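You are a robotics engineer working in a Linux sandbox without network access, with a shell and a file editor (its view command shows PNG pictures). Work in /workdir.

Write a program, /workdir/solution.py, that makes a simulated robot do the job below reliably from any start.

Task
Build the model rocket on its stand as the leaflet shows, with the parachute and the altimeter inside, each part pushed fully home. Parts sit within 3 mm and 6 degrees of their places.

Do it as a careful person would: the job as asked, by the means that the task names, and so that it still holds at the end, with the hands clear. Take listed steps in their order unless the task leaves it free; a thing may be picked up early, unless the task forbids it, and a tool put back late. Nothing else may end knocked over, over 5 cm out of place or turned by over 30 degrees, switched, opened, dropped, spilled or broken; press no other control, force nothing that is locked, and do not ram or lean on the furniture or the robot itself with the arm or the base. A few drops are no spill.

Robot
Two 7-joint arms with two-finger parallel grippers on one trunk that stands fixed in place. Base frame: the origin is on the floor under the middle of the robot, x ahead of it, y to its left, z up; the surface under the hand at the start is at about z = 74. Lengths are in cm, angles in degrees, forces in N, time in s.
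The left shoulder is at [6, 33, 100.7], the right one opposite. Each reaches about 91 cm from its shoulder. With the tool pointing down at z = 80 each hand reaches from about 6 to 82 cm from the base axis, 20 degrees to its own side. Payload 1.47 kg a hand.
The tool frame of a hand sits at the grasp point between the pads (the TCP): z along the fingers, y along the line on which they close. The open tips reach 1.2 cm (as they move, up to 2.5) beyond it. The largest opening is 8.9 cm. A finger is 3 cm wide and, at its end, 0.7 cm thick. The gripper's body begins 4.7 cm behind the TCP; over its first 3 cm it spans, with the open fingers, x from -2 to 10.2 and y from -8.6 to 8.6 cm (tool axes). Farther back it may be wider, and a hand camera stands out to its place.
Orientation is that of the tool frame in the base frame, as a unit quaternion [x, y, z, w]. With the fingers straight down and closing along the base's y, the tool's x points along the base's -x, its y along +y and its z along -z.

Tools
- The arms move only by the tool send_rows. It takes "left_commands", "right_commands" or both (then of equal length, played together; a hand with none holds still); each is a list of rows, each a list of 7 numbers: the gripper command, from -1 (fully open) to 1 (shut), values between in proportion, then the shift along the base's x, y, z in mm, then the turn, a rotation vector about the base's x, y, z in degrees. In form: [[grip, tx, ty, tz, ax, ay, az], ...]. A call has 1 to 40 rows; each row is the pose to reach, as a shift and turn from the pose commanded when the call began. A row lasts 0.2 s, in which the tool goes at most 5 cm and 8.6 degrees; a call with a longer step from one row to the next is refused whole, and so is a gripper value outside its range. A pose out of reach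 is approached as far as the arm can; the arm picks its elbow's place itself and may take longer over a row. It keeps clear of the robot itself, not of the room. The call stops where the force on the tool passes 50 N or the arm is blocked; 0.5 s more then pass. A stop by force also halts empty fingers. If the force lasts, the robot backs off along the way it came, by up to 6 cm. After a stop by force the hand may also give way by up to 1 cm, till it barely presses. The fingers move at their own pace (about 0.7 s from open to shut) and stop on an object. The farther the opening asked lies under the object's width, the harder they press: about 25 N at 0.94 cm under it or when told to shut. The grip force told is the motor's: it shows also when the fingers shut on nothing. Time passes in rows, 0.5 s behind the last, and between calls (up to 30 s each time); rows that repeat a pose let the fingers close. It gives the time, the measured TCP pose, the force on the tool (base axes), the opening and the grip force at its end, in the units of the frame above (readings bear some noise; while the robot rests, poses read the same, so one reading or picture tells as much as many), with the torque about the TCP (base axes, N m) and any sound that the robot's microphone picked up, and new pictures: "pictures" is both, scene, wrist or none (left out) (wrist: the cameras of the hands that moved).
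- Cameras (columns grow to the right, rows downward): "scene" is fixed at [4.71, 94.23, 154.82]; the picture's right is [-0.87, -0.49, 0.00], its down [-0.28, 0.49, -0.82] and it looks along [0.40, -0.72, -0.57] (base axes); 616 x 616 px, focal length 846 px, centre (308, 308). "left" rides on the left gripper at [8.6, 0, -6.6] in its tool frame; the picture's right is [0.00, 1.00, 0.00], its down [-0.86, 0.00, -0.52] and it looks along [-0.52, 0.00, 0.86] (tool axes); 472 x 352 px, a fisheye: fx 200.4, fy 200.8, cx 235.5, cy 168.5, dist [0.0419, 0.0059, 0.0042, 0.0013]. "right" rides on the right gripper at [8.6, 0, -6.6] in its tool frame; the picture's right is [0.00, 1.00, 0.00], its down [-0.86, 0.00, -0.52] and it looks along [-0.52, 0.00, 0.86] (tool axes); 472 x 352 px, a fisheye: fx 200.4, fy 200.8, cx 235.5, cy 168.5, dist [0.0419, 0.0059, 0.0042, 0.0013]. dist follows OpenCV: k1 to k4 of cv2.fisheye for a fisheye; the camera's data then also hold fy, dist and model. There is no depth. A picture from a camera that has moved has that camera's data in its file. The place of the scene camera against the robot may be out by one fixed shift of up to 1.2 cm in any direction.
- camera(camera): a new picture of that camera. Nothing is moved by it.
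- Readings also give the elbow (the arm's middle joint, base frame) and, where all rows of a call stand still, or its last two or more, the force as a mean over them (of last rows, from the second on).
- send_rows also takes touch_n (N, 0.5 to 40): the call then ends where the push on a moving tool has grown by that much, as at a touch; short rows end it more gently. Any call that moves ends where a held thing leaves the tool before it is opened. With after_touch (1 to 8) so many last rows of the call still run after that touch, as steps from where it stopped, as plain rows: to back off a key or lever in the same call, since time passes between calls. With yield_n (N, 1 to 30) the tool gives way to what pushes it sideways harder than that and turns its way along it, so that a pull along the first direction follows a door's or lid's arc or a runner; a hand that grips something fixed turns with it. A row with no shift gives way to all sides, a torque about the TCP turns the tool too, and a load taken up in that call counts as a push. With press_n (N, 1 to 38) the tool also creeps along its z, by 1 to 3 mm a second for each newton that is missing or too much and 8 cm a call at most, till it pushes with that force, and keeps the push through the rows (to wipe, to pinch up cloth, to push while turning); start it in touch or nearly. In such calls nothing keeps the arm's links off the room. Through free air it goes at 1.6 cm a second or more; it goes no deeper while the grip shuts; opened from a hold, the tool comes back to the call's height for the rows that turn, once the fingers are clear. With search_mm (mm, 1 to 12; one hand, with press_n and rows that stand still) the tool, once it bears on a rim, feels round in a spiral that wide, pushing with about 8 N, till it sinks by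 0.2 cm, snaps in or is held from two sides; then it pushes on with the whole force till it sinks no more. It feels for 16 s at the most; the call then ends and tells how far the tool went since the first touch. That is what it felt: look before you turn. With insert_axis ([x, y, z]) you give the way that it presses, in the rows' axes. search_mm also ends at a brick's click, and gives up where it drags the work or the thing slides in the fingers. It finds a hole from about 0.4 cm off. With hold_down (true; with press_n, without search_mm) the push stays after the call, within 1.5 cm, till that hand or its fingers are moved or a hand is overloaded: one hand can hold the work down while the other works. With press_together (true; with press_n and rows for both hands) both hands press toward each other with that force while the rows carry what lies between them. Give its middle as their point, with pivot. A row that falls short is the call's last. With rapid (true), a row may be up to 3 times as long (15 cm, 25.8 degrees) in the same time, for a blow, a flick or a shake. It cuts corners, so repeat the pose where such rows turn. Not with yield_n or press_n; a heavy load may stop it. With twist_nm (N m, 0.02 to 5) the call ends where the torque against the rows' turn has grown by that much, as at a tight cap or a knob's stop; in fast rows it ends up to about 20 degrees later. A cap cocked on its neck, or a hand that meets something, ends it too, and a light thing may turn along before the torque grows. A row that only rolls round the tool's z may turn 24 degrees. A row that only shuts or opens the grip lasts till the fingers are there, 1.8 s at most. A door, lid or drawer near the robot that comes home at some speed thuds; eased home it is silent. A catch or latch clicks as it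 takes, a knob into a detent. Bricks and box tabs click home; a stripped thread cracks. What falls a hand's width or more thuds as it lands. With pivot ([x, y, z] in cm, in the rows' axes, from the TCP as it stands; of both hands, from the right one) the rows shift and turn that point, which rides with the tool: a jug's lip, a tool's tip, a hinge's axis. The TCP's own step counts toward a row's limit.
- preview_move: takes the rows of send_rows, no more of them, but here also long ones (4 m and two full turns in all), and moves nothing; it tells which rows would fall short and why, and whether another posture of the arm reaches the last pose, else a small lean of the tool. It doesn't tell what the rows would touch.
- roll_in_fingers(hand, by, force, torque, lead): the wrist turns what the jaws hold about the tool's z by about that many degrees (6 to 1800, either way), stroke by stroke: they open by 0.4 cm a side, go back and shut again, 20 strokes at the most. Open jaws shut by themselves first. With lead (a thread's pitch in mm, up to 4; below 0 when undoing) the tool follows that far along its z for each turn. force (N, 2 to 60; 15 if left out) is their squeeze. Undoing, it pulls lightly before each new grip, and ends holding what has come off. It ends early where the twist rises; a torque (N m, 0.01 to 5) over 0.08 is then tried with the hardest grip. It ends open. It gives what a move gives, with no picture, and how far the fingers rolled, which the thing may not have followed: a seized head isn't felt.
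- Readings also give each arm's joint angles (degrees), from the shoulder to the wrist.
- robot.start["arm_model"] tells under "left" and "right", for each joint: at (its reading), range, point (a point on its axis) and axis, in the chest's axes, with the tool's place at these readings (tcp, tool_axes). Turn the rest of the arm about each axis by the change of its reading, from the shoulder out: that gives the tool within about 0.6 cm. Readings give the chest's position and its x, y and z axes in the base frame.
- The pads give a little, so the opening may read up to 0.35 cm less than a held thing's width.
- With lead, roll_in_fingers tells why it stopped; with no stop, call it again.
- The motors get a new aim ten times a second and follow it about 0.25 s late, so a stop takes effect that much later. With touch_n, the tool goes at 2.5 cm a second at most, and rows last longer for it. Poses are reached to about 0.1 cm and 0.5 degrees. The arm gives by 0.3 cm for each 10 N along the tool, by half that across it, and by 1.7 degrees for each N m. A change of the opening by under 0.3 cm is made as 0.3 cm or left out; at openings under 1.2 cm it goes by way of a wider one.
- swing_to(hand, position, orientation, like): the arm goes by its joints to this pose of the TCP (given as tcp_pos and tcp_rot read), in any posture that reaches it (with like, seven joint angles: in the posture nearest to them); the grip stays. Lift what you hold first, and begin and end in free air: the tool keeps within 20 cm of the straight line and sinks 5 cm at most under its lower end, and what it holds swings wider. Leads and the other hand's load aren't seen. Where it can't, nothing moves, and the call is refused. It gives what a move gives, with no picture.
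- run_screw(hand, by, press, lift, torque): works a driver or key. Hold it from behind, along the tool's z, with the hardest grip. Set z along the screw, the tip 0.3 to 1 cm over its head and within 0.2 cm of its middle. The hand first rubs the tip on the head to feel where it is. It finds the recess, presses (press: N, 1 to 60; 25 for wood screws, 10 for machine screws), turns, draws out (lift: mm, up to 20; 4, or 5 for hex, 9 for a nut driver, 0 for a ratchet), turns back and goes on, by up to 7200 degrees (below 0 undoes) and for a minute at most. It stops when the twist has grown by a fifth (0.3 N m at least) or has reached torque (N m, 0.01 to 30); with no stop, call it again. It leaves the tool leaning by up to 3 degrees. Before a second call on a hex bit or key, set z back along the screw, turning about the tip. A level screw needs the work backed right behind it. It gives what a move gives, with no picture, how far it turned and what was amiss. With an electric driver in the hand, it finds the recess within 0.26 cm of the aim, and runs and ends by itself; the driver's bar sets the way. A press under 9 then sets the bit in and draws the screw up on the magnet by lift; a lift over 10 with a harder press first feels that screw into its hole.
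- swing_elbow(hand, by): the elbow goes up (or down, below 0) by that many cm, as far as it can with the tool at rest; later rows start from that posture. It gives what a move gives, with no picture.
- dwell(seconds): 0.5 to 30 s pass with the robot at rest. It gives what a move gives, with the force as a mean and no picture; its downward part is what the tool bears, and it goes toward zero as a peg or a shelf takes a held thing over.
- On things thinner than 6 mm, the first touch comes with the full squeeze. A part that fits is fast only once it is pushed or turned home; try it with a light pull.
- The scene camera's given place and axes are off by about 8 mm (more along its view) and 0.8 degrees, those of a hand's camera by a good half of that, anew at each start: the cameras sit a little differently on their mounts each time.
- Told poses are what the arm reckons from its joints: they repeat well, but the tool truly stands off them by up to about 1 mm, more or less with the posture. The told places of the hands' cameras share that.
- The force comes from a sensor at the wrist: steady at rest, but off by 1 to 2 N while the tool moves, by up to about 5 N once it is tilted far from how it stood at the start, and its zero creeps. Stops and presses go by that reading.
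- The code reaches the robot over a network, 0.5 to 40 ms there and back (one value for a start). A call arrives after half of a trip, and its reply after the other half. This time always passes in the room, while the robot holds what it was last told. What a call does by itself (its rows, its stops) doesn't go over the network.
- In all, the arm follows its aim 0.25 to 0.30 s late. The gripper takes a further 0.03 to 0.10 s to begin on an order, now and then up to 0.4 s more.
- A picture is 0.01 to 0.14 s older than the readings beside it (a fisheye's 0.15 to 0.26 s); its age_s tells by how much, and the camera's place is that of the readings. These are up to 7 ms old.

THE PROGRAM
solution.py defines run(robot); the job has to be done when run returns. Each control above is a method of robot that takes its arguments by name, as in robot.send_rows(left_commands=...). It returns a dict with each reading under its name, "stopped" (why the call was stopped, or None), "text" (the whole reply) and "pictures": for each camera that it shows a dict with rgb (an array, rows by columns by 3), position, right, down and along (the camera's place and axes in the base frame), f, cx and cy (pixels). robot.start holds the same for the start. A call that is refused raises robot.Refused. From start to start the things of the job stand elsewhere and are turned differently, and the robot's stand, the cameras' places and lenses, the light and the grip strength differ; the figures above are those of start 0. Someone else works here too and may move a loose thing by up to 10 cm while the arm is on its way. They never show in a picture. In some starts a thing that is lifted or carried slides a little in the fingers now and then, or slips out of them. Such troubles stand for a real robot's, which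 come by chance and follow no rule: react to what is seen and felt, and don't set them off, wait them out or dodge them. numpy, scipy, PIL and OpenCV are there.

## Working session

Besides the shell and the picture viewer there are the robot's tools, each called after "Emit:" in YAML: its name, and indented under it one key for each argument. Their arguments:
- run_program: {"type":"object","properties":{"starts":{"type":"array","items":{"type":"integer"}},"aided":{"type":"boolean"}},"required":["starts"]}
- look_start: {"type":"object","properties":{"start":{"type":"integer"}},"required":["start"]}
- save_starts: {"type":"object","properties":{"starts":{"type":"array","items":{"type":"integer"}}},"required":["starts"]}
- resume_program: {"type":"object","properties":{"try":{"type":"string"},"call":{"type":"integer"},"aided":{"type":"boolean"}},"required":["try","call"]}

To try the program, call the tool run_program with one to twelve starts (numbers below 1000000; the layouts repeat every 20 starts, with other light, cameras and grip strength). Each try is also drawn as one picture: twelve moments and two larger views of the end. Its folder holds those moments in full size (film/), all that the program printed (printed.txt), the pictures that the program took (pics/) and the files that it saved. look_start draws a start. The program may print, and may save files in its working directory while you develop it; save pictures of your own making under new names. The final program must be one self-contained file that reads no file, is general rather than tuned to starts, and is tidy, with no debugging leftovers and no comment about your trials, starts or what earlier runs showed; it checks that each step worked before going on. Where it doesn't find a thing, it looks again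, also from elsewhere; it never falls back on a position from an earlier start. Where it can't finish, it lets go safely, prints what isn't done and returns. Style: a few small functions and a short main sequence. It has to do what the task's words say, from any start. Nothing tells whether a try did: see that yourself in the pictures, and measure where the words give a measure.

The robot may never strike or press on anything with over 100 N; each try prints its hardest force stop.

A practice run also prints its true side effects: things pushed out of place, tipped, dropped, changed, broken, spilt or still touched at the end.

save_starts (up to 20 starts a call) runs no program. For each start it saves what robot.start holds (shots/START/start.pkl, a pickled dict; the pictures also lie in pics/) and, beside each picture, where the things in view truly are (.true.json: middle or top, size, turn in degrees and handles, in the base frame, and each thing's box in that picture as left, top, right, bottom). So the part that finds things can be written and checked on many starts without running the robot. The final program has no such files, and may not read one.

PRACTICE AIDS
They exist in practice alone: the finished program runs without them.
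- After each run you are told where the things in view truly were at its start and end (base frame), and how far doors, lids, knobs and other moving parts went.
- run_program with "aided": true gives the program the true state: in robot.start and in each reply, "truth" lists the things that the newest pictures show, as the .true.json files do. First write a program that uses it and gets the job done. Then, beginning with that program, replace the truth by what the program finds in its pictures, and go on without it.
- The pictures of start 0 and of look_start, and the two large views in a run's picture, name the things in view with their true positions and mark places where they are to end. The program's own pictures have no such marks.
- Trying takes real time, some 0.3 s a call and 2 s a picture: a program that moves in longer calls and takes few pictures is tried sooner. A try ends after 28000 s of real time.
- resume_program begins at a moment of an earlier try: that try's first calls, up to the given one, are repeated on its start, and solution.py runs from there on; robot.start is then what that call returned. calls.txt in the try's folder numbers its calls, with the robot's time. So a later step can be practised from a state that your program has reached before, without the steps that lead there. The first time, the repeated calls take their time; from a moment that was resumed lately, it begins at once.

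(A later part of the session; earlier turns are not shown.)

```bash
cd /workdir && cat d/vision.py
```

```text
"""Builds the model rocket: three fins, body tube, parachute, coupler, altimeter, clear tube, nose.

Lengths are in cm, angles in degrees, forces in N. Poses are 4x4 matrices in the base frame.
Everything is found with the two hand cameras, by fitting the parts' outlines to the pictures.
"""
from collections import Counter
from contextlib import suppress
from dataclasses import dataclass
from functools import lru_cache
from itertools import islice

import cv2
import numpy as np
from numpy.linalg import inv, norm
from scipy.ndimage import gaussian_filter1d, map_coordinates
from scipy.optimize import least_squares
from scipy.spatial import ConvexHull
from scipy.spatial.transform import Rotation

BENCH = 74.0
UP = np.array([0.0, 0.0, 1.0])
X, Y, Z, ROLL, PITCH, YAW = range(6)


# ---------------------------------------------------------------- geometry

def wrap(angle):
    return (angle + 180) % 360 - 180


def heading(yaw):
    return np.array([np.cos(np.radians(yaw)), np.sin(np.radians(yaw)), 0.0])


def frame(at=(0, 0, 0), yaw=0.0, pitch=0.0, roll=0.0):
    pose = np.eye(4)
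    pose[:3, :3] = Rotation.from_euler('ZYX', [yaw, pitch, roll], degrees=True).as_matrix()
    pose[:3, 3] = at
    return pose


def raised(pose, by):
    return frame(by * UP) @ pose


def nudge(pose, step):
    """The pose after a shift and turn (six numbers) along its own axes."""
    change = frame(step[:3])
    change[:3, :3] = Rotation.from_rotvec(step[3:], degrees=True).as_matrix()
    return pose @ change


def placed(pose, points):
    return np.asarray(points, float) @ pose[:3, :3].T + pose[:3, 3]


def yaw_of(pose):
    return np.degrees(np.arctan2(-pose[0, 1], pose[1, 1]))


def turn_between(a, b):
    return Rotation.from_matrix(b[:3, :3] @ a[:3, :3].T).as_rotvec(degrees=True)


def level(pose):
    """The pose's own axes of shift and turn that keep it level."""
    upward = abs(pose[2, :3]).argmax()
    return [axis for axis in (X, Y, Z) if axis != upward] + [ROLL + upward]


def apart(a, b):
    """Horizontal distance."""
    return norm((np.asarray(a) - b)[..., :2], axis=-1)


def grid(middle, radius, heights=(0,)):
    """Spots on and over the bench, all round the middle."""
    ticks = np.arange(-radius, radius, 0.7)
    return np.array([(middle[0] + x, middle[1] + y, BENCH + z) for x in ticks for y in ticks for z in heights])


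def turned(*profile, sides=48):
    """Corner points of a body of revolution, from (radius, height) pairs."""
    ring = np.array([heading(a) for a in np.arange(sides) * 360 / sides])
    return np.concatenate([radius * ring + height * UP for radius, height in profile])


def plate(corners, thickness):
    """Corner points of an upright plate, from (x, z) pairs."""
    return np.array([(x, y, z) for x, z in corners for y in (-thickness / 2, thickness / 2)])


# ---------------------------------------------------------------- vision

def ramp(value, zero, one):
    return np.clip((value - zero) / (one - zero), 0, 1)


def sample(image, pixels):
    return map_coordinates(image, [pixels[..., 1], pixels[..., 0]], np.float32, order=1, mode='nearest')


class View:
    """One picture of a hand camera. `mount` is that camera's shared correction (shift, turn)."""

    def __init__(self, picture, mount):
        self.picture, self.mount = picture, mount
        axes = np.array([picture['right'], picture['down'], picture['along']]).T
        self.told = frame(picture['position'])
        self.told[:3, :3] = Rotation.from_matrix(axes).as_matrix()
        self.rgb = picture['rgb']
        log = np.log(cv2.GaussianBlur(self.rgb.astype(np.float32), (0, 0), 0.8) + 8)
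        black = (log.max(2) < np.median(log) - 0.8) & (np.ptp(log, axis=2) < 0.35)
        self.seen = (~black).astype(np.uint8)
        below = np.mgrid[-20:21, -20:21, :1].reshape(3, -1).T + [*self.told[:2, 3], BENCH]
        pixels = self.project(below)
        pixels = pixels[self.shows(pixels)]
        bench = np.stack([sample(log[..., k], pixels) for k in range(3)], 1)
        tint = bench - bench[:, 1:2]
        alike = norm(tint[::5, None] - tint, axis=2) < 0.03
        log -= np.median(bench[alike[alike.sum(1).argmax()]], axis=0).astype(np.float32)
        self.warm, self.blue = log[..., 0] - log[..., 1], log[..., 2] - log[..., 1]
        self.light, self.vivid = log.mean(2), np.hypot(self.warm, self.blue)

    def eye(self, mount=None):
        return nudge(self.told, self.mount if mount is None else mount)

    def project(self, points, mount=None):
        eye, lens = self.eye(mount), self.picture
        v = (points - eye[:3, 3]) @ eye[:3, :3]
        off_axis = np.hypot(v[..., 0], v[..., 1]) + 1e-9
        angle = np.arctan2(off_axis, v[..., 2])
        radius = angle * np.polyval([*lens['dist'][::-1], 1], angle ** 2) / off_axis
        return v[..., :2] * radius[..., None] * [lens['f'], lens['fy']] + [lens['cx'], lens['cy']]

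    def inside(self, pixels):
        rows, columns = self.seen.shape
        radius = norm(pixels - [columns / 2, rows / 2], axis=-1)
        return (radius < columns / 2 - 12) & (pixels[..., 1] > 3) & (pixels[..., 1] < rows - 4)

    def shows(self, pixels):
        return self.inside(pixels) & (sample(self.seen, pixels) > 0.5)

    @lru_cache(maxsize=64)
    def likeness(self, colour):
        """How much each pixel looks like the named colour, judged against the bench's."""
        return COLOURS[colour](self).astype(np.float32)

    def hue(self, middle, width):
        return ramp(abs(wrap(np.degrees(np.arctan2(self.blue, self.warm)) - middle)), width + 8, width - 8)


COLOURS = {
    'red': lambda v: v.hue(-2, 18) * ramp(v.warm, 0.35, 0.8),
    'orange': lambda v: v.hue(-36, 24) * ramp(v.warm, 0.38, 0.62),
    'wood': lambda v: v.hue(-50, 20) * ramp(v.vivid, 0.12, 0.3) * ramp(v.warm, 0.6, 0.45),
    'lit wood': lambda v: 1.3 * v.likeness('wood') * np.exp(v.light),
    'blue': lambda v: v.hue(125, 28) * ramp(v.vivid, 0.25, 0.6),
    'green': lambda v: v.hue(-140, 25) * ramp(v.vivid, 0.15, 0.4),
    'by green': lambda v: cv2.dilate(v.likeness('green'), np.ones((25, 25))),
    'capped green': lambda v: np.maximum(v.likeness('green'), ramp(v.light, -0.3, -0.5) * v.likeness('by green')),
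    'grey': lambda v: ramp(v.vivid, 0.32, 0.15),
    'white': lambda v: ramp(v.warm, 0.025, 0.06) * ramp(v.vivid, 0.35, 0.2),
    'clear': lambda v: ramp(v.warm, -0.025, -0.06) * ramp(v.vivid, 0.35, 0.2),
    'tinted': lambda v: 1.5 * v.light - 12 * np.hypot(v.warm + 0.15, v.blue - 0.05),
    'bench': lambda v: ramp(v.vivid, 0.07, 0.04) * ramp(v.light, 0.3, 0.2),
    'dark': lambda v: -2 * v.light,
}


class Piece:
    """A convex piece of a thing: its corner points, and the colour inside its outline."""

    def __init__(self, colour, corners):
        self.colour, self.corners = colour, corners
        self.faces = ConvexHull(corners, qhull_options='QJ').equations

    def hides(self, points, eye):
        toward = (eye - points) / norm(eye - points, axis=1, keepdims=True)
        probes = points[:, None] + toward[:, None] * np.array([[0.25], [0.7], [2.0]])
        return ((probes @ self.faces[:, :3].T + self.faces[:, 3]).max(2) < -0.05).any(1)

    def silhouette(self, view, pose):
        """Points round the outline (in the thing's frame), their pixels and outward normals."""
        rays = placed(pose, self.corners) - view.eye()[:3, 3]
        rays = Rotation.align_vectors([UP], [rays.mean(0)])[0].apply(rays)
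        flat = rays[:, :2] / np.maximum(rays[:, 2:], 0.5) * view.picture['f']
        hull = cv2.convexHull(flat.astype(np.float32), returnPoints=False).ravel()
        hull = np.append(hull, hull[0])
        along = np.append(0, np.cumsum(norm(np.diff(flat[hull], axis=0), axis=1)))
        stops = np.linspace(0, along[-1], int(np.clip(along[-1] / 1.5, 12, 110)), endpoint=False)
        points, ahead = (np.stack([np.interp(s, along, self.corners[hull, k]) for k in range(3)], 1)
                         for s in (stops, stops + 0.1))
        pixels = view.project(placed(pose, points))
        normals = (view.project(placed(pose, ahead)) - pixels)[:, ::-1] * [1, -1]
        normals /= norm(normals, axis=1, keepdims=True) + 1e-9
        return points, pixels, normals * np.sign(np.sum((pixels - pixels.mean(0)) * normals))


def outlines(view, pieces, pose):
    """Piece by piece, the stretches of outline that the view can show."""
    eye = placed(inv(pose), view.eye()[:3, 3])
    shapes = {piece: piece.silhouette(view, pose) for piece in pieces}
    for piece, (points, pixels, normals) in shapes.items():
        keep = view.inside(pixels)
        for other, (_, rim, outward) in shapes.items():
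            if other is not piece and other.colour == piece.colour:
                keep &= ((pixels[:, None] - rim) * outward).sum(2).max(1) > -0.2
            elif other is not piece:
                keep &= ~other.hides(points, eye)
        yield piece.colour, points[keep], pixels[keep], normals[keep]


def edges(view, pieces, pose, reach):
    """For each outline point, the best edge within `reach` pixels across it, and whether there is one."""
    found = []
    steps = np.arange(-reach - 2.5, reach + 2.6, 0.5)
    for colour, points, pixels, normals in outlines(view, pieces, pose):
        scan = pixels[:, None] + steps[:, None] * normals[:, None]
        rgb = np.stack([sample(view.rgb[..., k], scan) for k in range(3)], -1)
        slope = gaussian_filter1d(gaussian_filter1d(rgb, 1.6, axis=1, order=1), 0.7, axis=0)
        slope = 2 * norm(slope, axis=2)
        like = sample(view.likeness(colour), scan)
        here = slope[:, 4:-4]
        worth = here / (here + 8) * ramp(like[:, :-8] - like[:, 8:], 0.1, 0.6)
        worth *= (here >= slope[:, 3:-5]) & (here > slope[:, 5:-3])
        best = (worth * (1 - 0.5 * (steps[4:-4] / (reach + 0.5)) ** 2)).argmax(1)
        row = np.arange(len(best))
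        a, b, c = (slope[row, best + k] for k in (3, 4, 5))
        shift = steps[best + 4] + np.clip(0.25 * (a - c) / (a - 2 * b + c - 1e-6), -0.25, 0.25)
        found.append((points, pixels + shift[:, None] * normals, normals, worth[row, best] > 0.15))
    return [np.concatenate(column) for column in zip(*found)]


def fit(views, pieces, pose, free, reaches=(6, 3, 2), calibrate=False):
    """Moves `pose` along its `free` axes till the outlines lie on edges; also gives the share that does.

    With `calibrate`, the camera's mount is corrected along with it.
    """
    for reach in reaches:
        matches = [edges(view, pieces, pose, reach) for view in views]

        def moved(x):
            step = np.zeros(6)
            step[free] = x[:len(free)]
            return nudge(pose, step)

        def misses(x):
            mount = x[-6:] if calibrate else None
            return np.concatenate([((view.project(placed(moved(x), points[ok]), mount) - pixels[ok]) * normals[ok]).sum(1)
                                   for view, (points, pixels, normals, ok) in zip(views, matches)] + [0.3 * x])

        start = np.append(np.zeros(len(free)), views[0].mount if calibrate else [])
        result = least_squares(misses, start, loss='cauchy', f_scale=reach / 5, max_nfev=25)
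        pose = moved(result.x)
        if calibrate:
            views[0].mount[:] = result.x[-6:]
    count = sum(len(match[0]) for match in matches)
    return pose, np.sum(abs(result.fun[:-len(start)]) < 1) / max(count, 12)


def unexplained(view, colour, others):
    """The colour's likeness, but not where other things are known to show it."""
    likeness = np.clip(view.likeness(colour), 0, 1)
    for other in others:
        for piece in other.pieces:
            pixels = view.project(placed(other.pose, piece.corners))
            if piece.colour == colour and view.inside(pixels).any():
                cv2.fillConvexPoly(likeness, cv2.convexHull(pixels.round().astype(np.int32)), 0)
    return likeness


def votes(views, maps, probes, weights):
    """For each row of probe points, the weighted sum of the maps there, as a mean over the views that show it."""
    total, count = 0, 0.3
    for view, likeness in zip(views, maps):
        pixels = view.project(probes)
        shown = view.shows(pixels[:, weights > 0]).mean(1) > 0.3
        total, count = total + shown * (sample(likeness, pixels) @ weights), count + shown
    return total / count


def guesses(views, thing, spots, attitudes, others):
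    """Poses in which the thing's colour fills its shape and stops at its border, each with its vote, the best first."""
    for other in others:
        spots = spots[other.distance(spots + 0.5 * UP) > 0.3]
    maps = [unexplained(view, thing.colour or thing.pieces[0].colour, others) for view in views]
    blobs = [cv2.dilate(cv2.blur(likeness, (7, 7)), np.ones((15, 15))) - cv2.blur(likeness, (61, 61)) for likeness in maps]
    spots = spots[np.argsort(-votes(views, blobs, spots[:, None] + UP, np.ones(1)))[:max(1200, 40000 // len(attitudes))]]
    arms = (thing.corners - thing.middle)[::1 + len(thing.corners) // 15]
    probes = thing.middle + np.concatenate([0.45 * arms, 0.8 * arms, arms + 1.2 * arms / (abs(arms).max(0) + 1e-9)])
    weights = np.repeat([0.5, 0.5, -0.7], len(arms)) / len(arms)
    scores = np.array([votes(views, maps, spots[:, None] + placed(a, probes), weights) for a in attitudes])
    while scores.size and scores.max() > 0.15:
        turn, spot = np.unravel_index(scores.argmax(), scores.shape)
        yield frame(spots[spot]) @ attitudes[turn], scores[turn, spot]
        alike = [norm(turn_between(attitudes[turn], a)) < 50 for a in attitudes]
        scores[np.ix_(alike, norm(spots - spots[spot], axis=1) < 3)] = 0


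def locate(views, thing, spots, others, fallen=False, rough=None):
    """The pose of the thing at one of the spots, or None. If it may have fallen, it may lie or lean any way."""
    best, best_score = None, 0
    found = list(islice(guesses(views, thing, spots, thing.attitudes(fallen), others), 10 if fallen else 4))
    for guess, vote in found + ([] if rough is None else [(rough, 0.4)]):
        pose, share = fit(views, thing.pieces, guess, level(guess), (14, 7, 3, 2))
        if fallen:
            leaning, its_share = fit(views, thing.pieces, pose, list(range(6)), (12, 8, 5, 3, 2))
            if 0.85 * its_share > share or guess[2, 3] > BENCH + 0.1 + thing.underside(guess):
                pose, share = leaning, 0.85 * its_share
        strayed = apart(spots, placed(pose, thing.middle)).min() > 0.7 or pose[2, 3] - thing.underside(pose) < BENCH - 0.8
        if share > (0.3 if rough is None else 0.38) and share * vote ** 0.3 > best_score and not strayed:
            best, best_score = pose, share * vote ** 0.3
        if fallen: note('      guess', thing.name, placed(pose, thing.middle), pose[:3, 2], 'vote', vote, 'share', share, its_share, strayed)  #D
    return best


def upended(thing, pose):
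    return pose @ frame(thing.middle, roll=180) @ frame(-thing.middle)


def wrong_way_round(views, thing, pose):
    """For a thing whose ends differ: whether more of its outlines lie on edges when it is turned end for end."""
    def support(pose):
        pose, share = fit(views, thing.pieces, pose, [X, Y, Z], (5, 3, 2))
        return (share - 0.25) * sum(len(points) for view in views for _, points, _, _ in outlines(view, thing.pieces, pose))
    if 180 in thing.rolls: note('   ends', thing.name, pose[:3, 2], support(pose), support(upended(thing, pose)))  #D
    return 180 in thing.rolls and support(upended(thing, pose)) > support(pose)
```

```bash
cd /workdir && cat d/arms.py
```

```text
# ---------------------------------------------------------------- the arms

WIDEST = 8.88
SPARE = 1.6                             # by which open fingers are wider than the thing
FLIP = np.diag([-1.0, 1.0, -1.0])       # between the tool's axes and the hand's (z up, x away from the camera)


class Trouble(Exception):
    """A step did not work out."""


class OutOfReach(Trouble):
    """An arm fell short of where it was sent."""


def tip_length(gap):
    return np.sqrt(5.5 ** 2 - (gap / 2 - 0.89) ** 2) - 3.0


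def hand_shape(gap):
    """Points that fill the gripper, in the hand's frame: fingers, knuckles, camera, housing and its bracket."""
    tips, side = -tip_length(gap), gap / 2
    boxes = [((-1.5, side, tips), (1.5, side + 1.2, 2)), ((-1.5, -side - 1.2, tips), (1.5, -side, 2)),
             ((-2, -side - 4.2, tips + 4), (2, side + 4.2, 7)), ((-10.2, -4, 4.7), (2, 4, 11)),
             ((-4.5, -5.5, 7.7), (4.5, 5.5, 22)), ((4.5, -3, 9.5), (7.5, 3, 16))]
    return np.concatenate([np.stack(np.meshgrid(*np.linspace(low, high, 5).T), -1).reshape(-1, 3) for low, high in boxes])


class Arm:
    """One arm. `pose` is where the hand is, `aim` where it was told to be, `hold` the pose of its load in the hand.

    `axis` is the rocket's place and turn as this arm reckons them.
    """

    def __init__(self, robot, side):
        self.robot, self.side, self.sign = robot, side, 1 if side == 'left' else -1
        self.centre = np.array([6.0, 33.0 * self.sign, 76.0])     # of the ball that the hand reaches, pointing down
        self.home = frame((44, 40 * self.sign, 116), 60 * self.sign)
        self.mount, self.opening = np.zeros(6), WIDEST
        self.load = self.hold = self.axis = None
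        self.read(robot.start)
        self.aim = self.pose

    def read(self, reply):
        self.pose = frame(reply[f'{self.side}_tcp_pos'])
        self.pose[:3, :3] = Rotation.from_quat(reply[f'{self.side}_tcp_rot']).as_matrix() @ FLIP
        self.force = np.array(reply[f'{self.side}_wrist_force'])
        self.gap = reply[f'{self.side}_finger_gap']
        self.wrist = reply[f'{self.side}_joint angles'][6]

    def held(self):
        return self.pose @ self.hold

    def look(self):
        return View(self.robot.camera(camera=self.side)['pictures'][self.side], self.mount)

    def swing_home(self):
        """Goes home by the joints, with the elbow tucked in."""
        quaternion = Rotation.from_matrix(self.home[:3, :3] @ FLIP).as_quat()
        self.read(self.robot.swing_to(hand=self.side, position=self.home[:3, 3].tolist(),
                                      orientation=quaternion.tolist(), like=[-10, -15, 0, 100, 0, 94, -130]))
        self.aim = self.pose

    def row(self, pose):
        return np.array([*(10 * (pose - self.aim)[:3, 3]), *turn_between(self.aim, pose)])

    def commands(self, rows):
        return {f'{self.side}_commands': [[1 - 2 * self.opening / WIDEST, *map(float, row)] for row in rows]}

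    def move(self, pose, step=None, rest=3, **options):
        """Goes straight to the pose, by `step` a row; tells whether the hand got there."""
        row = self.row(pose)
        count = min(int(max(norm(row[:3]) / 10 / (step or (2 if self.load else 4)), norm(row[3:]) / 8)) + 1, 36)
        reply = self.robot.send_rows(**self.commands(row * min(k / count, 1) for k in range(1, count + rest + 1)), **options)
        self.read(reply)
        self.aim = pose
        miss = self.row(self.pose)
        there = not reply['stopped'] and norm(miss[:3]) < 5 and norm(miss[3:]) < 2
        pressing = norm(self.force) > 1.5
        if reply['stopped'] or not (there or pressing):
            self.aim = self.pose
        elif rest and not pressing:
            self.aim = frame(0.04 * miss[:3]) @ pose
            self.aim[:3, :3] = Rotation.from_rotvec(0.4 * miss[3:], degrees=True).as_matrix() @ pose[:3, :3]
        if not there and not pressing and not reply['stopped']: note('   short', self.side, pose[:3, 3], yaw_of(pose), miss)  #D
        if self.load and (self.gap < 0.2 or 'left the tool' in (reply['stopped'] or '')):
            lost, self.load.pose, self.load = self.load, None, None
            raise Trouble(f'the {lost.name} slipped out of the fingers')
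        if reply['stopped'] and 'touch_n' not in options:
            raise Trouble(f'the {self.side} arm met something')
        return there

    def carry(self, pose, **options):
        """Takes the held thing straight to the pose."""
        return self.move(pose @ inv(self.hold), **options)

    def grip(self, opening):
        self.opening = min(opening, WIDEST)
        self.move(self.aim)

    def twist(self, pose):
        """Roughly the last joint's angle with the hand at this pose."""
        x, y, _ = pose[:3, 3] - self.centre
        return wrap(self.sign * (yaw_of(pose) - np.degrees(np.arctan2(y, x))) - 177)

    def strain(self, pose):
        """How near the pose lies to the arm's limits: 0 is easy, 1 is about the end."""
        reach = norm(pose[:3, 3] + 24 * (pose[:3, 2] - UP) - self.centre)
        return max(ramp(abs(self.twist(pose)), 130, 180), ramp(reach, 23, 18), 3 * ramp(reach, 66, 81),
                   3 * ramp(self.sign * pose[1, 3], -16, -34))

    def route(self, pose, height):
        """Up to `height`, across with the hand upright and turning the way that the wrist can, and down to the pose."""
        start, end = (raised(p, max(height - p[2, 3], 0)) for p in (self.aim, pose))
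        for p in (start, end):
            arm = p[:3, 3] - self.centre
            p[:2, 3] -= arm[:2] * max(1 - np.sqrt(max(70 ** 2 - arm[2] ** 2, 1)) / apart(arm, 0), 0)
        turn = wrap(yaw_of(end) - yaw_of(start))
        turn += 360 * round((self.sign * (self.twist(pose) - self.wrist) - turn) / 360)
        across = [frame((start + part * (end - start))[:3, 3], yaw_of(start) + part * turn)
                  for part in np.linspace(0, 1, int(abs(turn) / 120) + 2)]
        return [start, *across, end, pose]

    def reaches(self, pose, height):
        reply = self.robot.preview_move(**self.commands(self.row(p) for p in self.route(pose, height)))
        if 'fall short' in reply['text']: note('   preview', self.side, pose[:3, 3], yaw_of(pose), reply['text'][:200])  #D
        return 'fall short' not in reply['text']

    def travel(self, pose, height):
        for p in self.route(pose, height)[:-1]:
            if norm(self.row(p)) > 5 and not self.move(p, rest=0):
                if norm((self.pose - p)[:3, 3]) + norm(turn_between(self.pose, p)) / 3 > 5:
                    raise OutOfReach(f'the {self.side} arm does not get through')
        if not self.move(pose):
            raise OutOfReach(f'the {self.side} arm does not get there')
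```

```bash
cd /workdir && cat d/job.py
```

```text
# ---------------------------------------------------------------- the bench

class Bench:
    """The arms, the things, the parts that are still to be fitted, and the first pictures."""

    def __init__(self, robot):
        self.arms = [Arm(robot, 'left'), Arm(robot, 'right')]
        self.stand, self.tail, self.holder = fixtures()
        self.parts = rocket_parts()
        self.todo, self.views = list(self.parts), []

    def others(self, thing):
        return [t for t in [self.stand, self.tail, self.holder, *self.parts] if t is not thing and t.pose is not None]

    def other_arm(self, arm):
        return self.arms[arm is self.arms[0]]

    def safe_height(self, arm, *poses):
        """The lowest height at which the hand, with its load, passes over all that is near its way."""
        way = np.linspace(poses[0][:3, 3], poses[-1][:3, 3], 20)
        tops = [t.top() for t in self.others(arm.load) if apart(way, t.centre()).min() < 15]
        return max(tops + [BENCH + 6]) + 3.5 + (arm.load.underside(arm.hold) - arm.hold[2, 3] if arm.load else 1)

    def park(self, *arms):
        for arm in arms or self.arms:
            if not arm.load and norm(arm.row(arm.home)) > 20:
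                arm.move(arm.route(arm.home, max(self.safe_height(arm, arm.pose, arm.home) + 5, 103))[0], rest=1)
                arm.swing_home()

    def go(self, arm, pose):
        """Takes the hand there, once the other one is out of the way."""
        self.park(self.other_arm(arm))
        arm.travel(pose, self.safe_height(arm, arm.pose, pose))

    def look(self, arm, pose):
        """A picture from that pose, or from as near as the hand gets."""
        with suppress(OutOfReach):
            self.go(arm, pose)
        view = arm.look()
        self.views = (self.views + [view])[:20]
        return view

    def seen_free(self, points):
        """For each point, whether pictures show the bare bench right through it."""
        pixels = [view.project(points) for view in self.views]
        return sum(view.shows(p) * sample(view.likeness('bench'), p) for view, p in zip(self.views, pixels)) > 1.3

    def doubt(self, points):
        """The share of a hand's lower points that is not seen to be free."""
        return np.mean(~self.seen_free(points[points[:, 2] < points[:, 2].min() + 10]))

    def spots(self, heights=(0,)):
        """Where a thing may be: on the bench as it was seen, and in the gaps that things made in it."""
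        spots = grid((45, 0), 50)
        bare = cv2.medianBlur(self.seen_free(spots).reshape(round(len(spots) ** 0.5), -1).astype(np.uint8), 3)
        bare = cv2.morphologyEx(bare, cv2.MORPH_CLOSE, np.ones((19, 19))).ravel() > 0
        return np.vstack([spots[bare] + height * UP for height in heights])

    def room(self, points, thing):
        """How far the points stay off all but this thing."""
        return min([t.distance(points).min() for t in self.others(thing) if apart(points, t.centre()).min() < 16] + [9])


# ---------------------------------------------------------------- finding things

def survey(bench, turn=0):
    """Pictures of the whole bench, three by each hand."""
    bench.park()
    stations = [(38, 29, 20), (48, 8, 20), (42, 12, 170)]
    return [bench.look(arm, frame((x, arm.sign * y, 108), arm.sign * (yaw + turn))) for arm in bench.arms for x, y, yaw in stations]


def surveys(bench, views):
    """These pictures, then new ones from other sides."""
    yield views
    for turn in (50, 100):
        yield survey(bench, turn)


def look_round(bench, point):
    """Close pictures of the point from four sides; from higher up where something unknown stands behind it."""
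    bench.park()
    arm = min(bench.arms, key=lambda arm: apart(arm.centre, point))
    behind = np.array([[*point[:2], BENCH + 10] + 14 * heading(yaw) for yaw in range(-90, 91, 10)])
    height = max(bench.safe_height(arm, frame(point)), point[2] + 11, BENCH + (12 if bench.seen_free(behind).all() else 27))
    return [bench.look(arm, frame((*point[:2], height), arm.sign * yaw) @ frame((-2, 0, 0))) for yaw in (30, 115, 200, 285)]


def seek(bench, thing, views, fallen):
    """Searches the whole bench for the thing and measures it from close by; gives those pictures."""
    others, heights = bench.others(thing), (0, 2) if fallen else (0,)
    spots = bench.spots(heights)
    on_rocket = grid(bench.tail.pose[:3, 3], 4, np.arange(1, thing.mouth + 1)).reshape(-1, 3)
    for views in surveys(bench, views):
        rough = locate(views, thing, np.vstack([spots, on_rocket]), others, fallen)
        if rough is not None:
            middle = placed(rough, thing.middle)
            views = look_round(bench, middle)
            thing.pose = locate(views, thing, np.vstack([grid(middle, 4, heights), on_rocket]), others, fallen, rough)
            if thing.pose is None: note('seek', thing.name, middle, err(thing))  #D
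            if thing.pose is not None:
                if wrong_way_round(views, thing, thing.pose):
                    thing.pose = upended(thing, thing.pose)
                note('seek', thing.name, middle, err(thing))  #D
                return views
            spots = spots[apart(spots, middle) > 4]
    raise Trouble(f'the {thing.name} was not found')


def calibrate(bench, arm):
    """Corrects the camera's mount from pictures all round the stand, and measures the tail and its slots."""
    bench.park()
    ring = [(30, 0, 0, 88), (30, 7, 0, 88), (90, 4, 4, 90), (150, 8, 0, 87), (190, 0, 0, 96), (240, 2, -4, 88), (270, 8, 0, 88)]
    pose = frame(bench.stand.pose[:3, 3])
    views = [bench.look(arm, frame((*pose[:2, 3], z), arm.sign * yaw) @ frame((ahead, aside, 0))) for yaw, ahead, aside, z in ring]
    pose, _ = fit(views, [DISC], pose, [X, Y], (16, 8), calibrate=True)
    pose, share = fit(views, [DISC, BORE], pose, [X, Y], calibrate=True)
    if share < 0.4:
        raise Trouble('the stand could not be measured')
    turns = [fit(views, SLOTS, frame(pose[:3, 3], yaw), [YAW]) for yaw in range(-60, 60, 10)]
    arm.axis = bench.stand.pose = bench.tail.pose = max(turns, key=lambda result: result[1])[0]
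    note('calibrated', arm.side, share, arm.mount, arm.axis[:3, 3], yaw_of(arm.axis), max(t[1] for t in turns))  #D


def find_fins(bench, views):
    """Finds the holder, which may stand either way round, and the fins in it; the next fin is the last to get one."""
    fins = [thing for thing in bench.todo if not thing.round]
    views = seek(bench, bench.holder, views, fallen=False)
    rows = [[fit(views, fins[0].pieces, bench.holder.pose @ frame(yaw=way) @ frame((-2.78, y, 0.8)), [X, Y], (4, 2))
             for y in (4.5, 0, -4.5)] for way in (0, 180)]
    row = max(rows, key=lambda fits: sum(share for _, share in fits))
    note('fins', np.array([[share for _, share in fits] for fits in rows]).ravel())  #D
    poses = [pose for pose, share in row if share > 0.25]
    for fin, pose in zip(fins[::-1], poses + [None] * 3):
        fin.pose = pose


def first_look(bench):
    """Finds the stand, calibrates both cameras on it, and finds the parts as they stand."""
    first = survey(bench)
    for views in surveys(bench, first):
        bench.stand.pose = locate(views, bench.stand, bench.spots(), [])
        if bench.stand.pose is not None:
            break
    else:
        raise Trouble('the stand was not found')
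    for arm in bench.arms[::-1]:
        calibrate(bench, arm)
    find_fins(bench, first)
    for part in bench.todo:
        if part.round:
            part.pose = locate(first, part, bench.spots(), bench.others(part))
            note('found', part.name, err(part))  #D
    find_missing(bench, first)


def find_missing(bench, views):
    for part in bench.todo:
        if part.pose is None:
            seek(bench, part, views, fallen=True)


def take_stock(bench):
    """Looks the bench over again, and finds whatever has moved or fallen."""
    if bench.todo[0].pose is None and seated(bench, bench.todo[0]):
        bench.todo.pop(0)
    views = survey(bench)
    for part in bench.todo:
        if part.pose is not None: note('   stock', part.name, fit(views, part.pieces, part.pose, level(part.pose), (3, 2))[1], err(part))  #D
        if part.pose is not None and fit(views, part.pieces, part.pose, level(part.pose), (3, 2))[1] < 0.25:
            part.pose = None
    if any(part.pose is None and not part.round for part in bench.todo):
        find_fins(bench, views)
    find_missing(bench, views)


# ---------------------------------------------------------------- picking up and putting down

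def seat_of(arm, thing):
    return frame(arm.axis[:3, 3] + thing.seat * UP) if thing.round else arm.axis @ frame(yaw=thing.slot) @ frame((2.02, 0, thing.seat))


def side_grasps(thing):
    """Poses of the fingertips on a fallen thing: at its foot, which leaves its top free, or on both its ends."""
    if thing.round:
        foot = [frame((0.9 * sine, 0, thing.hold[2] - 2.6 - 1.5 * sine), pitch=-angle)
                for angle, sine in ((90, 1), (110, 0.94), (135, 0.7))]
        ends = [frame((0.9, 0, thing.middle[2]), pitch=-90)]
    else:
        foot = [frame((2.9, 0.38 * face, z), 90 * face, -angle) for face in (1, -1) for z in (0.3, 1, 1.8) for angle in (70, 90, 110)]
        ends = [frame((1.2, 0.38 * face, 2.5), 90 * face, -90) for face in (1, -1)]
    return [tips @ frame(yaw=yaw + turn) for places, yaw in ((foot, 0), (ends, 90)) for tips in places for turn in (0, 180)]


def grasps(thing):
    """The ways to take the thing from above, each as the thing's pose and the hand's pose in it."""
    hands = [frame(thing.hold, 180, lean) for lean in ((0, -20) if thing.round else (0,))]
    hands += [tips @ frame(tip_length(thing.width(tips)) * UP) for tips in side_grasps(thing) if thing.width(tips) < WIDEST - SPARE]
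    poses = [thing.pose @ frame(yaw=spin) for spin in range(0, 360, 15 if thing.round else 360)]
    return [(pose, hand) for pose in poses for hand in hands if (pose @ hand)[2, 2] > 0.65]


def by_top(hand):
    return hand[2, 2] > 0.5


def by_ends(hand):
    return abs(hand[2, 1]) > 0.5


def hover(thing, hand):
    """The hand's pose in the thing's frame from which it comes down on it."""
    return hand @ frame((placed(inv(hand), thing.corners)[:, 2].max() + 4.5) * UP)


def drag(bench, thing):
    """Draws the thing into the open with the shut fingertips, behind it or else on it, and not the same way twice."""
    corners, middle = placed(thing.pose, thing.corners), thing.centre()
    arm = min(bench.arms, key=lambda arm: apart(arm.centre, middle))
    ways = [heading(yaw) for yaw in range(0, 360, 15) if heading(yaw) @ thing.dragged < 0.3]
    way = thing.dragged = max(ways, key=lambda way: sum(
        bench.room(corners + k * way, thing) + 3 * bench.seen_free(corners + (k + 4) * way).mean()
        - max(apart(middle + k * way, arm.centre), 62) for k in (1, 3, 6)))
    behind = ((corners - middle) @ way).min() - 1.8

    def cost(k, hand):
        points = placed(hand, hand_shape(0))
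        return (k != behind) + 4 * ramp(bench.room(points, thing), 2, -1) + 8 * bench.doubt(points) - 4 * hand[2, 2] + arm.strain(hand)
    _, hand = min(((k, frame(middle + way * k, yaw, lean) @ frame(tip_length(0) * UP))
                   for k in (behind, 0, 0.8) for yaw in range(0, 360, 15) for lean in (0, 30)), key=lambda option: cost(*option))
    note('DRAG', thing.name, middle, way, hand[:3, 3] - middle, hand[2, 2], yaw_of(hand), bench.room(placed(hand, hand_shape(0)), thing), bench.doubt(placed(hand, hand_shape(0))))  #D
    arm.opening = 0
    bench.go(arm, raised(hand, thing.top() - middle[2] + 4))
    thing.pose = None
    arm.move(raised(hand, -0.3), step=0.4, touch_n=2.5)
    arm.move(frame(7 * way) @ arm.aim, step=0.4, press_n=3)
    arm.move(raised(arm.aim, 6), step=1)
    arm.opening = WIDEST


def best_grasp(bench, thing):
    """The arm and the grasp with the most room, well within reach and not yet failed. Where there is none, the thing is moved."""
    options = []
    for pose, hand in grasps(thing):
        shape, at = hand_shape(thing.width(hand) + SPARE), pose @ hand
        points = np.vstack([placed(at, shape), placed(pose @ hover(thing, hand), shape)])
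        room, doubt = bench.room(points, thing), bench.doubt(points)
        if room < (0.2 if by_top(hand) else -0.2) or points[:, 2].min() < BENCH:
            continue
        misses = sum(norm((at - miss)[:3, 3]) < 1.5 and norm(turn_between(at, miss)) < 18 for miss in thing.missed)
        awkward = 4 * ramp(room, 2, 0) ** 2 + 4 * doubt + 10 * (1 - at[2, 2]) + 3 * by_ends(hand) + 3 * misses
        for arm in bench.arms:
            fitter = arm if by_top(hand) else bench.other_arm(arm)
            strain = arm.strain(at) + (0 if thing.round else fitter.strain(seat_of(fitter, thing) @ frame(thing.hold, 180)))
            way = apart(arm.centre, at[:3, 3]) / 200 + abs(arm.twist(at) + 60) / 1000
            options.append((awkward + 2 * strain + way, arm, pose, hand))
    bench.park()
    for cost, arm, pose, hand in sorted(options, key=lambda option: option[0])[:20]:
        if arm.reaches(pose @ hand, 90):
            note('grasp', thing.name, arm.side, 'yaw', yaw_of(pose @ hand), 'up', (pose @ hand)[2, 2], 'rel', hand[2, 2], 'cost', cost, 'room', bench.room(placed(pose @ hand, hand_shape(thing.width(hand) + SPARE)), thing))  #D
            return arm, pose, hand
    drag(bench, thing)
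    raise Trouble(f'there was no room to take the {thing.name}')


def confirm(thing, view, hand, reaches):
    """Corrects the thing's pose from a picture by the hand that is about to take it."""
    pose, share = fit([view], thing.pieces, thing.pose, level(inv(hand)), reaches)
    step = (inv(thing.pose) @ pose)[:3, 3]  #D
    moved, thing.pose = norm((pose - thing.pose)[:3, 3]), pose
    note('   confirm', thing.name, share, step, err(thing))  #D
    if share < 0.3 or moved > 1.5:
        thing.pose = None
        raise Trouble(f'the {thing.name} is not where it was')


def take(bench, arm, thing, hand):
    """Comes down on the thing, checking its place on the way, and shuts the fingers on it."""
    above, width = hover(thing, hand), thing.width(hand)
    arm.opening = width + SPARE
    bench.go(arm, thing.pose @ above)
    view = arm.look()
    confirm(thing, view, hand, (10, 5, 3, 2))
    if wrong_way_round([view], thing, thing.pose):
        thing.pose = upended(thing, thing.pose)
        raise Trouble(f'the {thing.name} is the other way round')
    arm.move(thing.pose @ above @ frame(-1.5 * UP))
    arm.move(thing.pose @ hand, step=1, touch_n=4)
    if norm((arm.pose - thing.pose @ hand)[:3, 3]) > 0.5:
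        thing.pose = None
        raise Trouble(f'the fingers met something at the {thing.name}')
    if thing.round:
        confirm(thing, arm.look(), hand, (6, 3, 2))
    arm.grip(0)
    note('   shut', arm.gap, arm.force)  #D
    if not -0.65 < arm.gap - width < 0.3:
        thing.pose = None
        raise Trouble(f'the fingers did not get the {thing.name}')
    arm.load, arm.hold = thing, inv(hand)
    arm.hold[[X, Z], 3] += (placed(inv(arm.pose), thing.centre()) - placed(arm.hold, thing.middle))[[X, Z]]


def hand_over(bench, giver):
    """Holds out a thing that had fallen over, for the other hand to take by its top; gives that arm."""
    thing, taker = giver.load, bench.other_arm(giver)
    tip = np.clip(np.degrees(np.arctan2(-giver.hold[0, 2], giver.hold[2, 2])), -115, 115)
    meeting = frame((42, -10 * giver.sign, 100 + abs(tip) / 10), 90 * np.sign(tip) * giver.sign)
    bench.go(giver, meeting)
    giver.move(meeting @ frame(pitch=tip))
    thing.pose = giver.held()
    take(bench, taker, thing, frame(thing.hold, 180))
    giver.load = None
    giver.grip(giver.gap + SPARE)
    giver.move(giver.aim @ frame(25 * UP))
    giver.move(giver.aim @ frame(pitch=-tip))
    return taker


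def lift(bench, thing):
    """Takes the thing up in whichever way it can be had; gives the arm."""
    arm, thing.pose, hand = best_grasp(bench, thing)
    thing.missed += (thing.pose @ hand,)
    take(bench, arm, thing, hand)
    thing.missed = ()
    arm.move(raised(arm.aim, 2), step=0.7)
    return arm


def pick(bench, thing):
    """Gives an arm that holds the thing by its top."""
    arm = lift(bench, thing)
    if by_ends(inv(arm.hold)):
        raise Trouble(f'the {thing.name} has to be taken anew')
    return arm if by_top(arm.hold) else hand_over(bench, arm)


def touch(arm, pose, way, step):
    """Moves the held thing along `way` till it meets something, which it should at `pose`; notes and gives how far it has slid."""
    if arm.carry(frame(way) @ pose, step=step, touch_n=2.5):
        return None
    slid = way @ (pose - arm.held())[:3, 3]
    arm.hold = inv(arm.pose) @ frame(slid * way) @ arm.held()
    note('   touch', slid * way @ pose[:3, :3], arm.force)  #D
    return slid


def withdraw(arm, rise):
    """Opens the fingers and lifts them clear."""
    arm.load = None
    arm.grip(max(arm.gap + SPARE if arm.opening == 0 else 0, arm.opening))
    arm.move(raised(arm.aim, rise), step=1.5)
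    arm.opening = WIDEST


def release(arm):
    arm.load.pose = arm.held()
    withdraw(arm, arm.load.top() + 4.5 - arm.pose[2, 3])


def free_spot(bench, arm):
    """The nearest bare place on the bench, away from the rocket and with room for the hand."""
    axis, patch = bench.tail.pose[:3, 3], turned((0, 0), (2, 0), (4, 0), (6, 0), sides=12)

    def cost(spot):
        return (20 * np.mean(~bench.seen_free(spot + patch)) + 4 * ramp(bench.room(spot[None] + 0.5 * UP, arm.load), 7, 3)
                + 3 * ramp(spot[0] - axis[0], 0, 10) + 3 * ramp(spot[0], 36, 26) + 3 * ramp(arm.sign * spot[1], -10, -20)
                + 3 * ramp(apart(spot, arm.centre), 55, 66) + apart(spot, arm.pose[:3, 3]) / 20)
    return min((axis + radius * heading(yaw) for radius in (15, 18, 21, 24) for yaw in range(0, 360, 10)), key=cost)


def put_down(bench, arm):
    """Sets the held thing down on a free spot: upright, or as it was taken if it had fallen over."""
    thing, spot, shape = arm.load, free_spot(bench, arm), hand_shape(arm.gap + SPARE)
    stance = frame() if by_top(arm.hold) else frame(-arm.hold[:3, 3]) @ arm.hold
    hands = [frame(spot + thing.underside(stance) * UP, yaw) @ stance @ inv(arm.hold) for yaw in range(0, 360, 15)]
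    hand = min(hands, key=lambda h: 4 * ramp(bench.room(placed(h, shape), thing), 3, 0) + 2 * arm.strain(h)
               + abs(arm.twist(h) - arm.wrist) / 300)
    note('aside', thing.name, spot, yaw_of(hand))  #D
    bench.go(arm, raised(hand, 3.5))
    touch(arm, hand @ arm.hold, -UP, 0.3)
    release(arm)


def let_go(bench):
    """Frees both hands without dropping anything."""
    for arm in sorted(bench.arms, key=lambda arm: arm.load is not None):
        if arm.load:
            put_down(bench, arm)
        elif arm.opening < WIDEST:
            withdraw(arm, 5)


# ---------------------------------------------------------------- putting together

TRIES = [(0, 0), (0, -1), (0, 1), (1, 0), (-1, 0), (1, -1), (1, 1), (0, -2), (0, 2)]


def measure_hold(arm, view, free):
    before = arm.held()
    pose, share = fit([view], arm.load.pieces, before, free, (5, 3, 2))
    note('   in hand', arm.load.name, share, (inv(before) @ pose)[:3, 3], 'gap', arm.gap, held(arm))  #D
    if share > 0.2 and apart(pose[:3, 3], before[:3, 3]) < 0.6:
        arm.hold = inv(arm.pose) @ pose


def feel_tail(arm, seat, path, way, step):
    """Leads the held fin through the path's points (x, z from its seat), to a touch at the last one."""
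    *vias, end = (seat @ frame((x, 0, z)) for x, z in path)
    for via in vias:
        arm.carry(via)
    slid = touch(arm, end, way, step)
    if slid is None:
        raise Trouble(f'the {arm.load.name} did not meet the tail')
    return slid


def line_up_fin(bench, arm):
    """Sees how the tail is turned, and feels it with the fin's tip, foot and root to learn how it hangs; gives the seat."""
    fin = arm.load
    bench.go(arm, seat_of(arm, fin) @ frame((-10.6, 0, 14.5), 180))
    view = arm.look()
    measure_hold(arm, view, [Y])
    axis, share = fit([view], [DISC, BORE, *SLOTS], arm.axis, [X, Y, YAW])
    note('   axis', share, (inv(arm.axis @ frame(yaw=fin.slot)) @ axis)[:2, 3], yaw_of(axis), tail_yaw())  #D
    if share < 0.4:
        raise Trouble('the tail is not where it was')
    arm.axis = frame(arm.axis[:3, 3], yaw_of(axis))
    seat = seat_of(arm, fin)
    feel_tail(arm, seat, [(-8.4, 10.6), (-8.4, 7.1)], -UP, 0.3)
    tilt = np.degrees(feel_tail(arm, seat, [(-8.4, 8.8), (-1.4, 8.8), (-1.4, 7.1)], -UP, 0.3) / 4.1)
    note('   TILT', tilt)  #D
    if abs(tilt) > 1.5:
        arm.hold = arm.hold @ frame(pitch=-tilt)
    feel_tail(arm, seat, [(-1.4, 7.6), (1.2, 7.6), (1.2, 6.2), (-0.12, 6.2)], -seat[:3, 0], 0.08)
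    return seat


def line_up_part(bench, arm):
    """Feels the rim with the part's foot, and sees the part and the rim in one picture; gives the seat."""
    part = arm.load
    seats = [seat_of(arm, part) @ frame(yaw=yaw) for yaw in range(0, 360, 15)]
    seat = min(seats, key=lambda s: abs(arm.twist(s @ inv(arm.hold)) - np.clip(arm.wrist, -100, 100)))
    rim = seat @ frame((0, 0.6 if part.push else 1.0, part.mouth - part.seat))
    bench.go(arm, raised(rim, 3.5) @ inv(arm.hold))
    touch(arm, rim, -UP, 0.3)
    arm.carry(raised(rim, 3))
    view = arm.look()
    measure_hold(arm, view, [X, Y])
    for below in bench.parts:
        if below not in bench.todo and abs(below.top() - rim[2, 3]) < 0.3:
            pose, share = fit([view], below.pieces, raised(seat, below.seat - part.seat), [X, Y])
            note('   mouth', share, (inv(seat) @ pose)[:2, 3])  #D
            if share > 0.3:
                return raised(pose, part.seat - below.seat)
    return seat


def settle(arm, pose):
    """Brings the held thing to the pose, as closely as the arm can."""
    for _ in range(3):
        arm.carry(pose)
        if apart(arm.held()[:3, 3], pose[:3, 3]) < 0.04:
            break


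def lower(arm, height, push, zero, step=0.5):
    """Lowers the held thing, giving way to side forces; tells whether it got to `height` before it bore `push`."""
    for _ in range(30):
        force, left = arm.force - zero, arm.held()[2, 3] - height
        note('      z %.2f' % arm.held()[2, 3], arm.held()[:2, 3], force)  #D
        if force[2] > push or left < 0.1:
            break
        drop = min(step, left, 0.3 if force[2] > 1 else step)
        arm.move(frame([*np.clip(0.025 * force[:2], -0.2, 0.2), -drop]) @ arm.aim, step=0.18, rest=2)
    return left < 0.1 and force[2] <= push


def find_opening(arm, mouth, zero):
    """Tries spot after spot with a light tap, lifting in between so that nothing is dragged along."""
    spacing, depth, tap, step = (0.25, 0.8, 3.5, 0.3) if arm.load.round else (0.13, 0.45, 0.9, 0.15)
    for x, y in TRIES:
        settle(arm, mouth @ frame((spacing * x, spacing * y, 0.3)))
        if lower(arm, mouth[2, 3] - depth, tap, zero, step):
            note('entered', arm.load.name, arm.side, TRIES.index((x, y)), (inv(mouth) @ arm.held())[:2, 3])  #D
            return True
        arm.move(raised(arm.pose, 0.4))
    return False


def push_home(arm, seat):
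    """Lowers the held thing into its opening and presses it onto its seat; tells whether it got there."""
    thing, mouth = arm.load, raised(seat, arm.load.mouth - arm.load.seat)
    arm.carry(raised(mouth, 1))
    zero = arm.force
    if not find_opening(arm, mouth, zero):
        return False
    if not thing.push:
        deepest = mouth[2, 3] + tip_length(arm.gap) + arm.hold[2, 3]
        lower(arm, deepest + 0.1, 2, zero)
        return arm.held()[2, 3] < deepest + 0.5
    lower(arm, seat[2, 3] - 1, thing.push, zero)
    short = arm.held()[2, 3] - seat[2, 3]
    note('home', short, arm.force - zero)  #D
    arm.move(raised(arm.aim, arm.pose[2, 3] - arm.aim[2, 3]))
    return abs(short) < 0.35


def turn_back(bench, arm):
    """If the tail has been turned on its stand, turns it back by the fin that is now in it, play and all."""
    turn, hand = yaw_of(bench.tail.pose) - yaw_of(arm.axis), inv(arm.axis) @ arm.aim
    if abs(turn) > 2:
        note('TURN', turn)  #D
        arm.move(arm.axis @ frame(yaw=turn + 2 * np.sign(turn)) @ hand)
        arm.axis = arm.axis @ frame(yaw=turn)
        arm.move(arm.axis @ hand)


def seated(bench, thing):
    """Looks from above and from the side whether the thing sits in its place."""
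    arm = min(bench.arms, key=lambda arm: apart(arm.pose[:3, 3], bench.tail.pose[:3, 3]))
    thing.pose, axis = seat_of(arm, thing), arm.axis[:2, 3]
    above = frame((*axis, bench.safe_height(arm, thing.pose)), yaw_of(arm.pose) - 50 * arm.sign * np.sign(arm.wrist))
    views = [bench.look(arm, above @ frame((ahead, 0, 0))) for ahead in (8.6, -3)]
    pose, share = fit(views, thing.pieces, thing.pose, [X, Y, Z])
    note('seated', thing.name, share, (pose - thing.pose)[:3, 3], err(thing), tail_yaw())  #D
    off = (pose - thing.pose)[:3, 3]
    if share < 0.32 or apart(off, 0) > 0.6 or abs(off[2]) > (0.4 if thing.push else 1.2) or wrong_way_round(views, thing, pose):
        thing.pose = None
    return thing.pose is not None


def install(bench, thing):
    arm = pick(bench, thing)
    line_up = line_up_part if thing.round else line_up_fin
    if not any(push_home(arm, line_up(bench, arm)) for _ in range(2)):
        raise Trouble(f'the {thing.name} does not go in')
    if not thing.round:
        turn_back(bench, arm)
    release(arm)
    if not seated(bench, thing):
        raise Trouble(f'the {thing.name} does not sit in its place')
    bench.todo.remove(thing)


def build(bench):
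    """Fits the remaining parts in their order; those that stand where the fins go are set aside first."""
    for part in bench.todo:
        if part.round and not bench.todo[0].round and apart(part.centre(), bench.tail.centre()) < 11:
            put_down(bench, lift(bench, part))
    while bench.todo:
        install(bench, bench.todo[0])


def run(robot):
    robot = Spy(robot)  #D
    bench, troubles = Bench(robot), Counter()
    SPY['bench'] = bench  #D
    while bench.todo and max(troubles.values(), default=0) < 6 and sum(troubles.values()) < 24:
        try:
            let_go(bench)
            (take_stock if bench.arms[0].axis is not None else first_look)(bench)
            build(bench)
        except (Trouble, robot.Refused) as trouble:
            print('Trouble:', trouble)
            note('TROUBLE', trouble)  #D
            troubles[str(trouble)] += 1
        except Exception: note('TROUBLE', traceback.format_exc()); break  #D
    with suppress(Trouble, robot.Refused):
        let_go(bench)
        bench.park()
    print('Not fitted: ' + ', '.join(thing.name for thing in bench.todo) if bench.todo else 'The rocket is built.')
    robot.save()  #D
```

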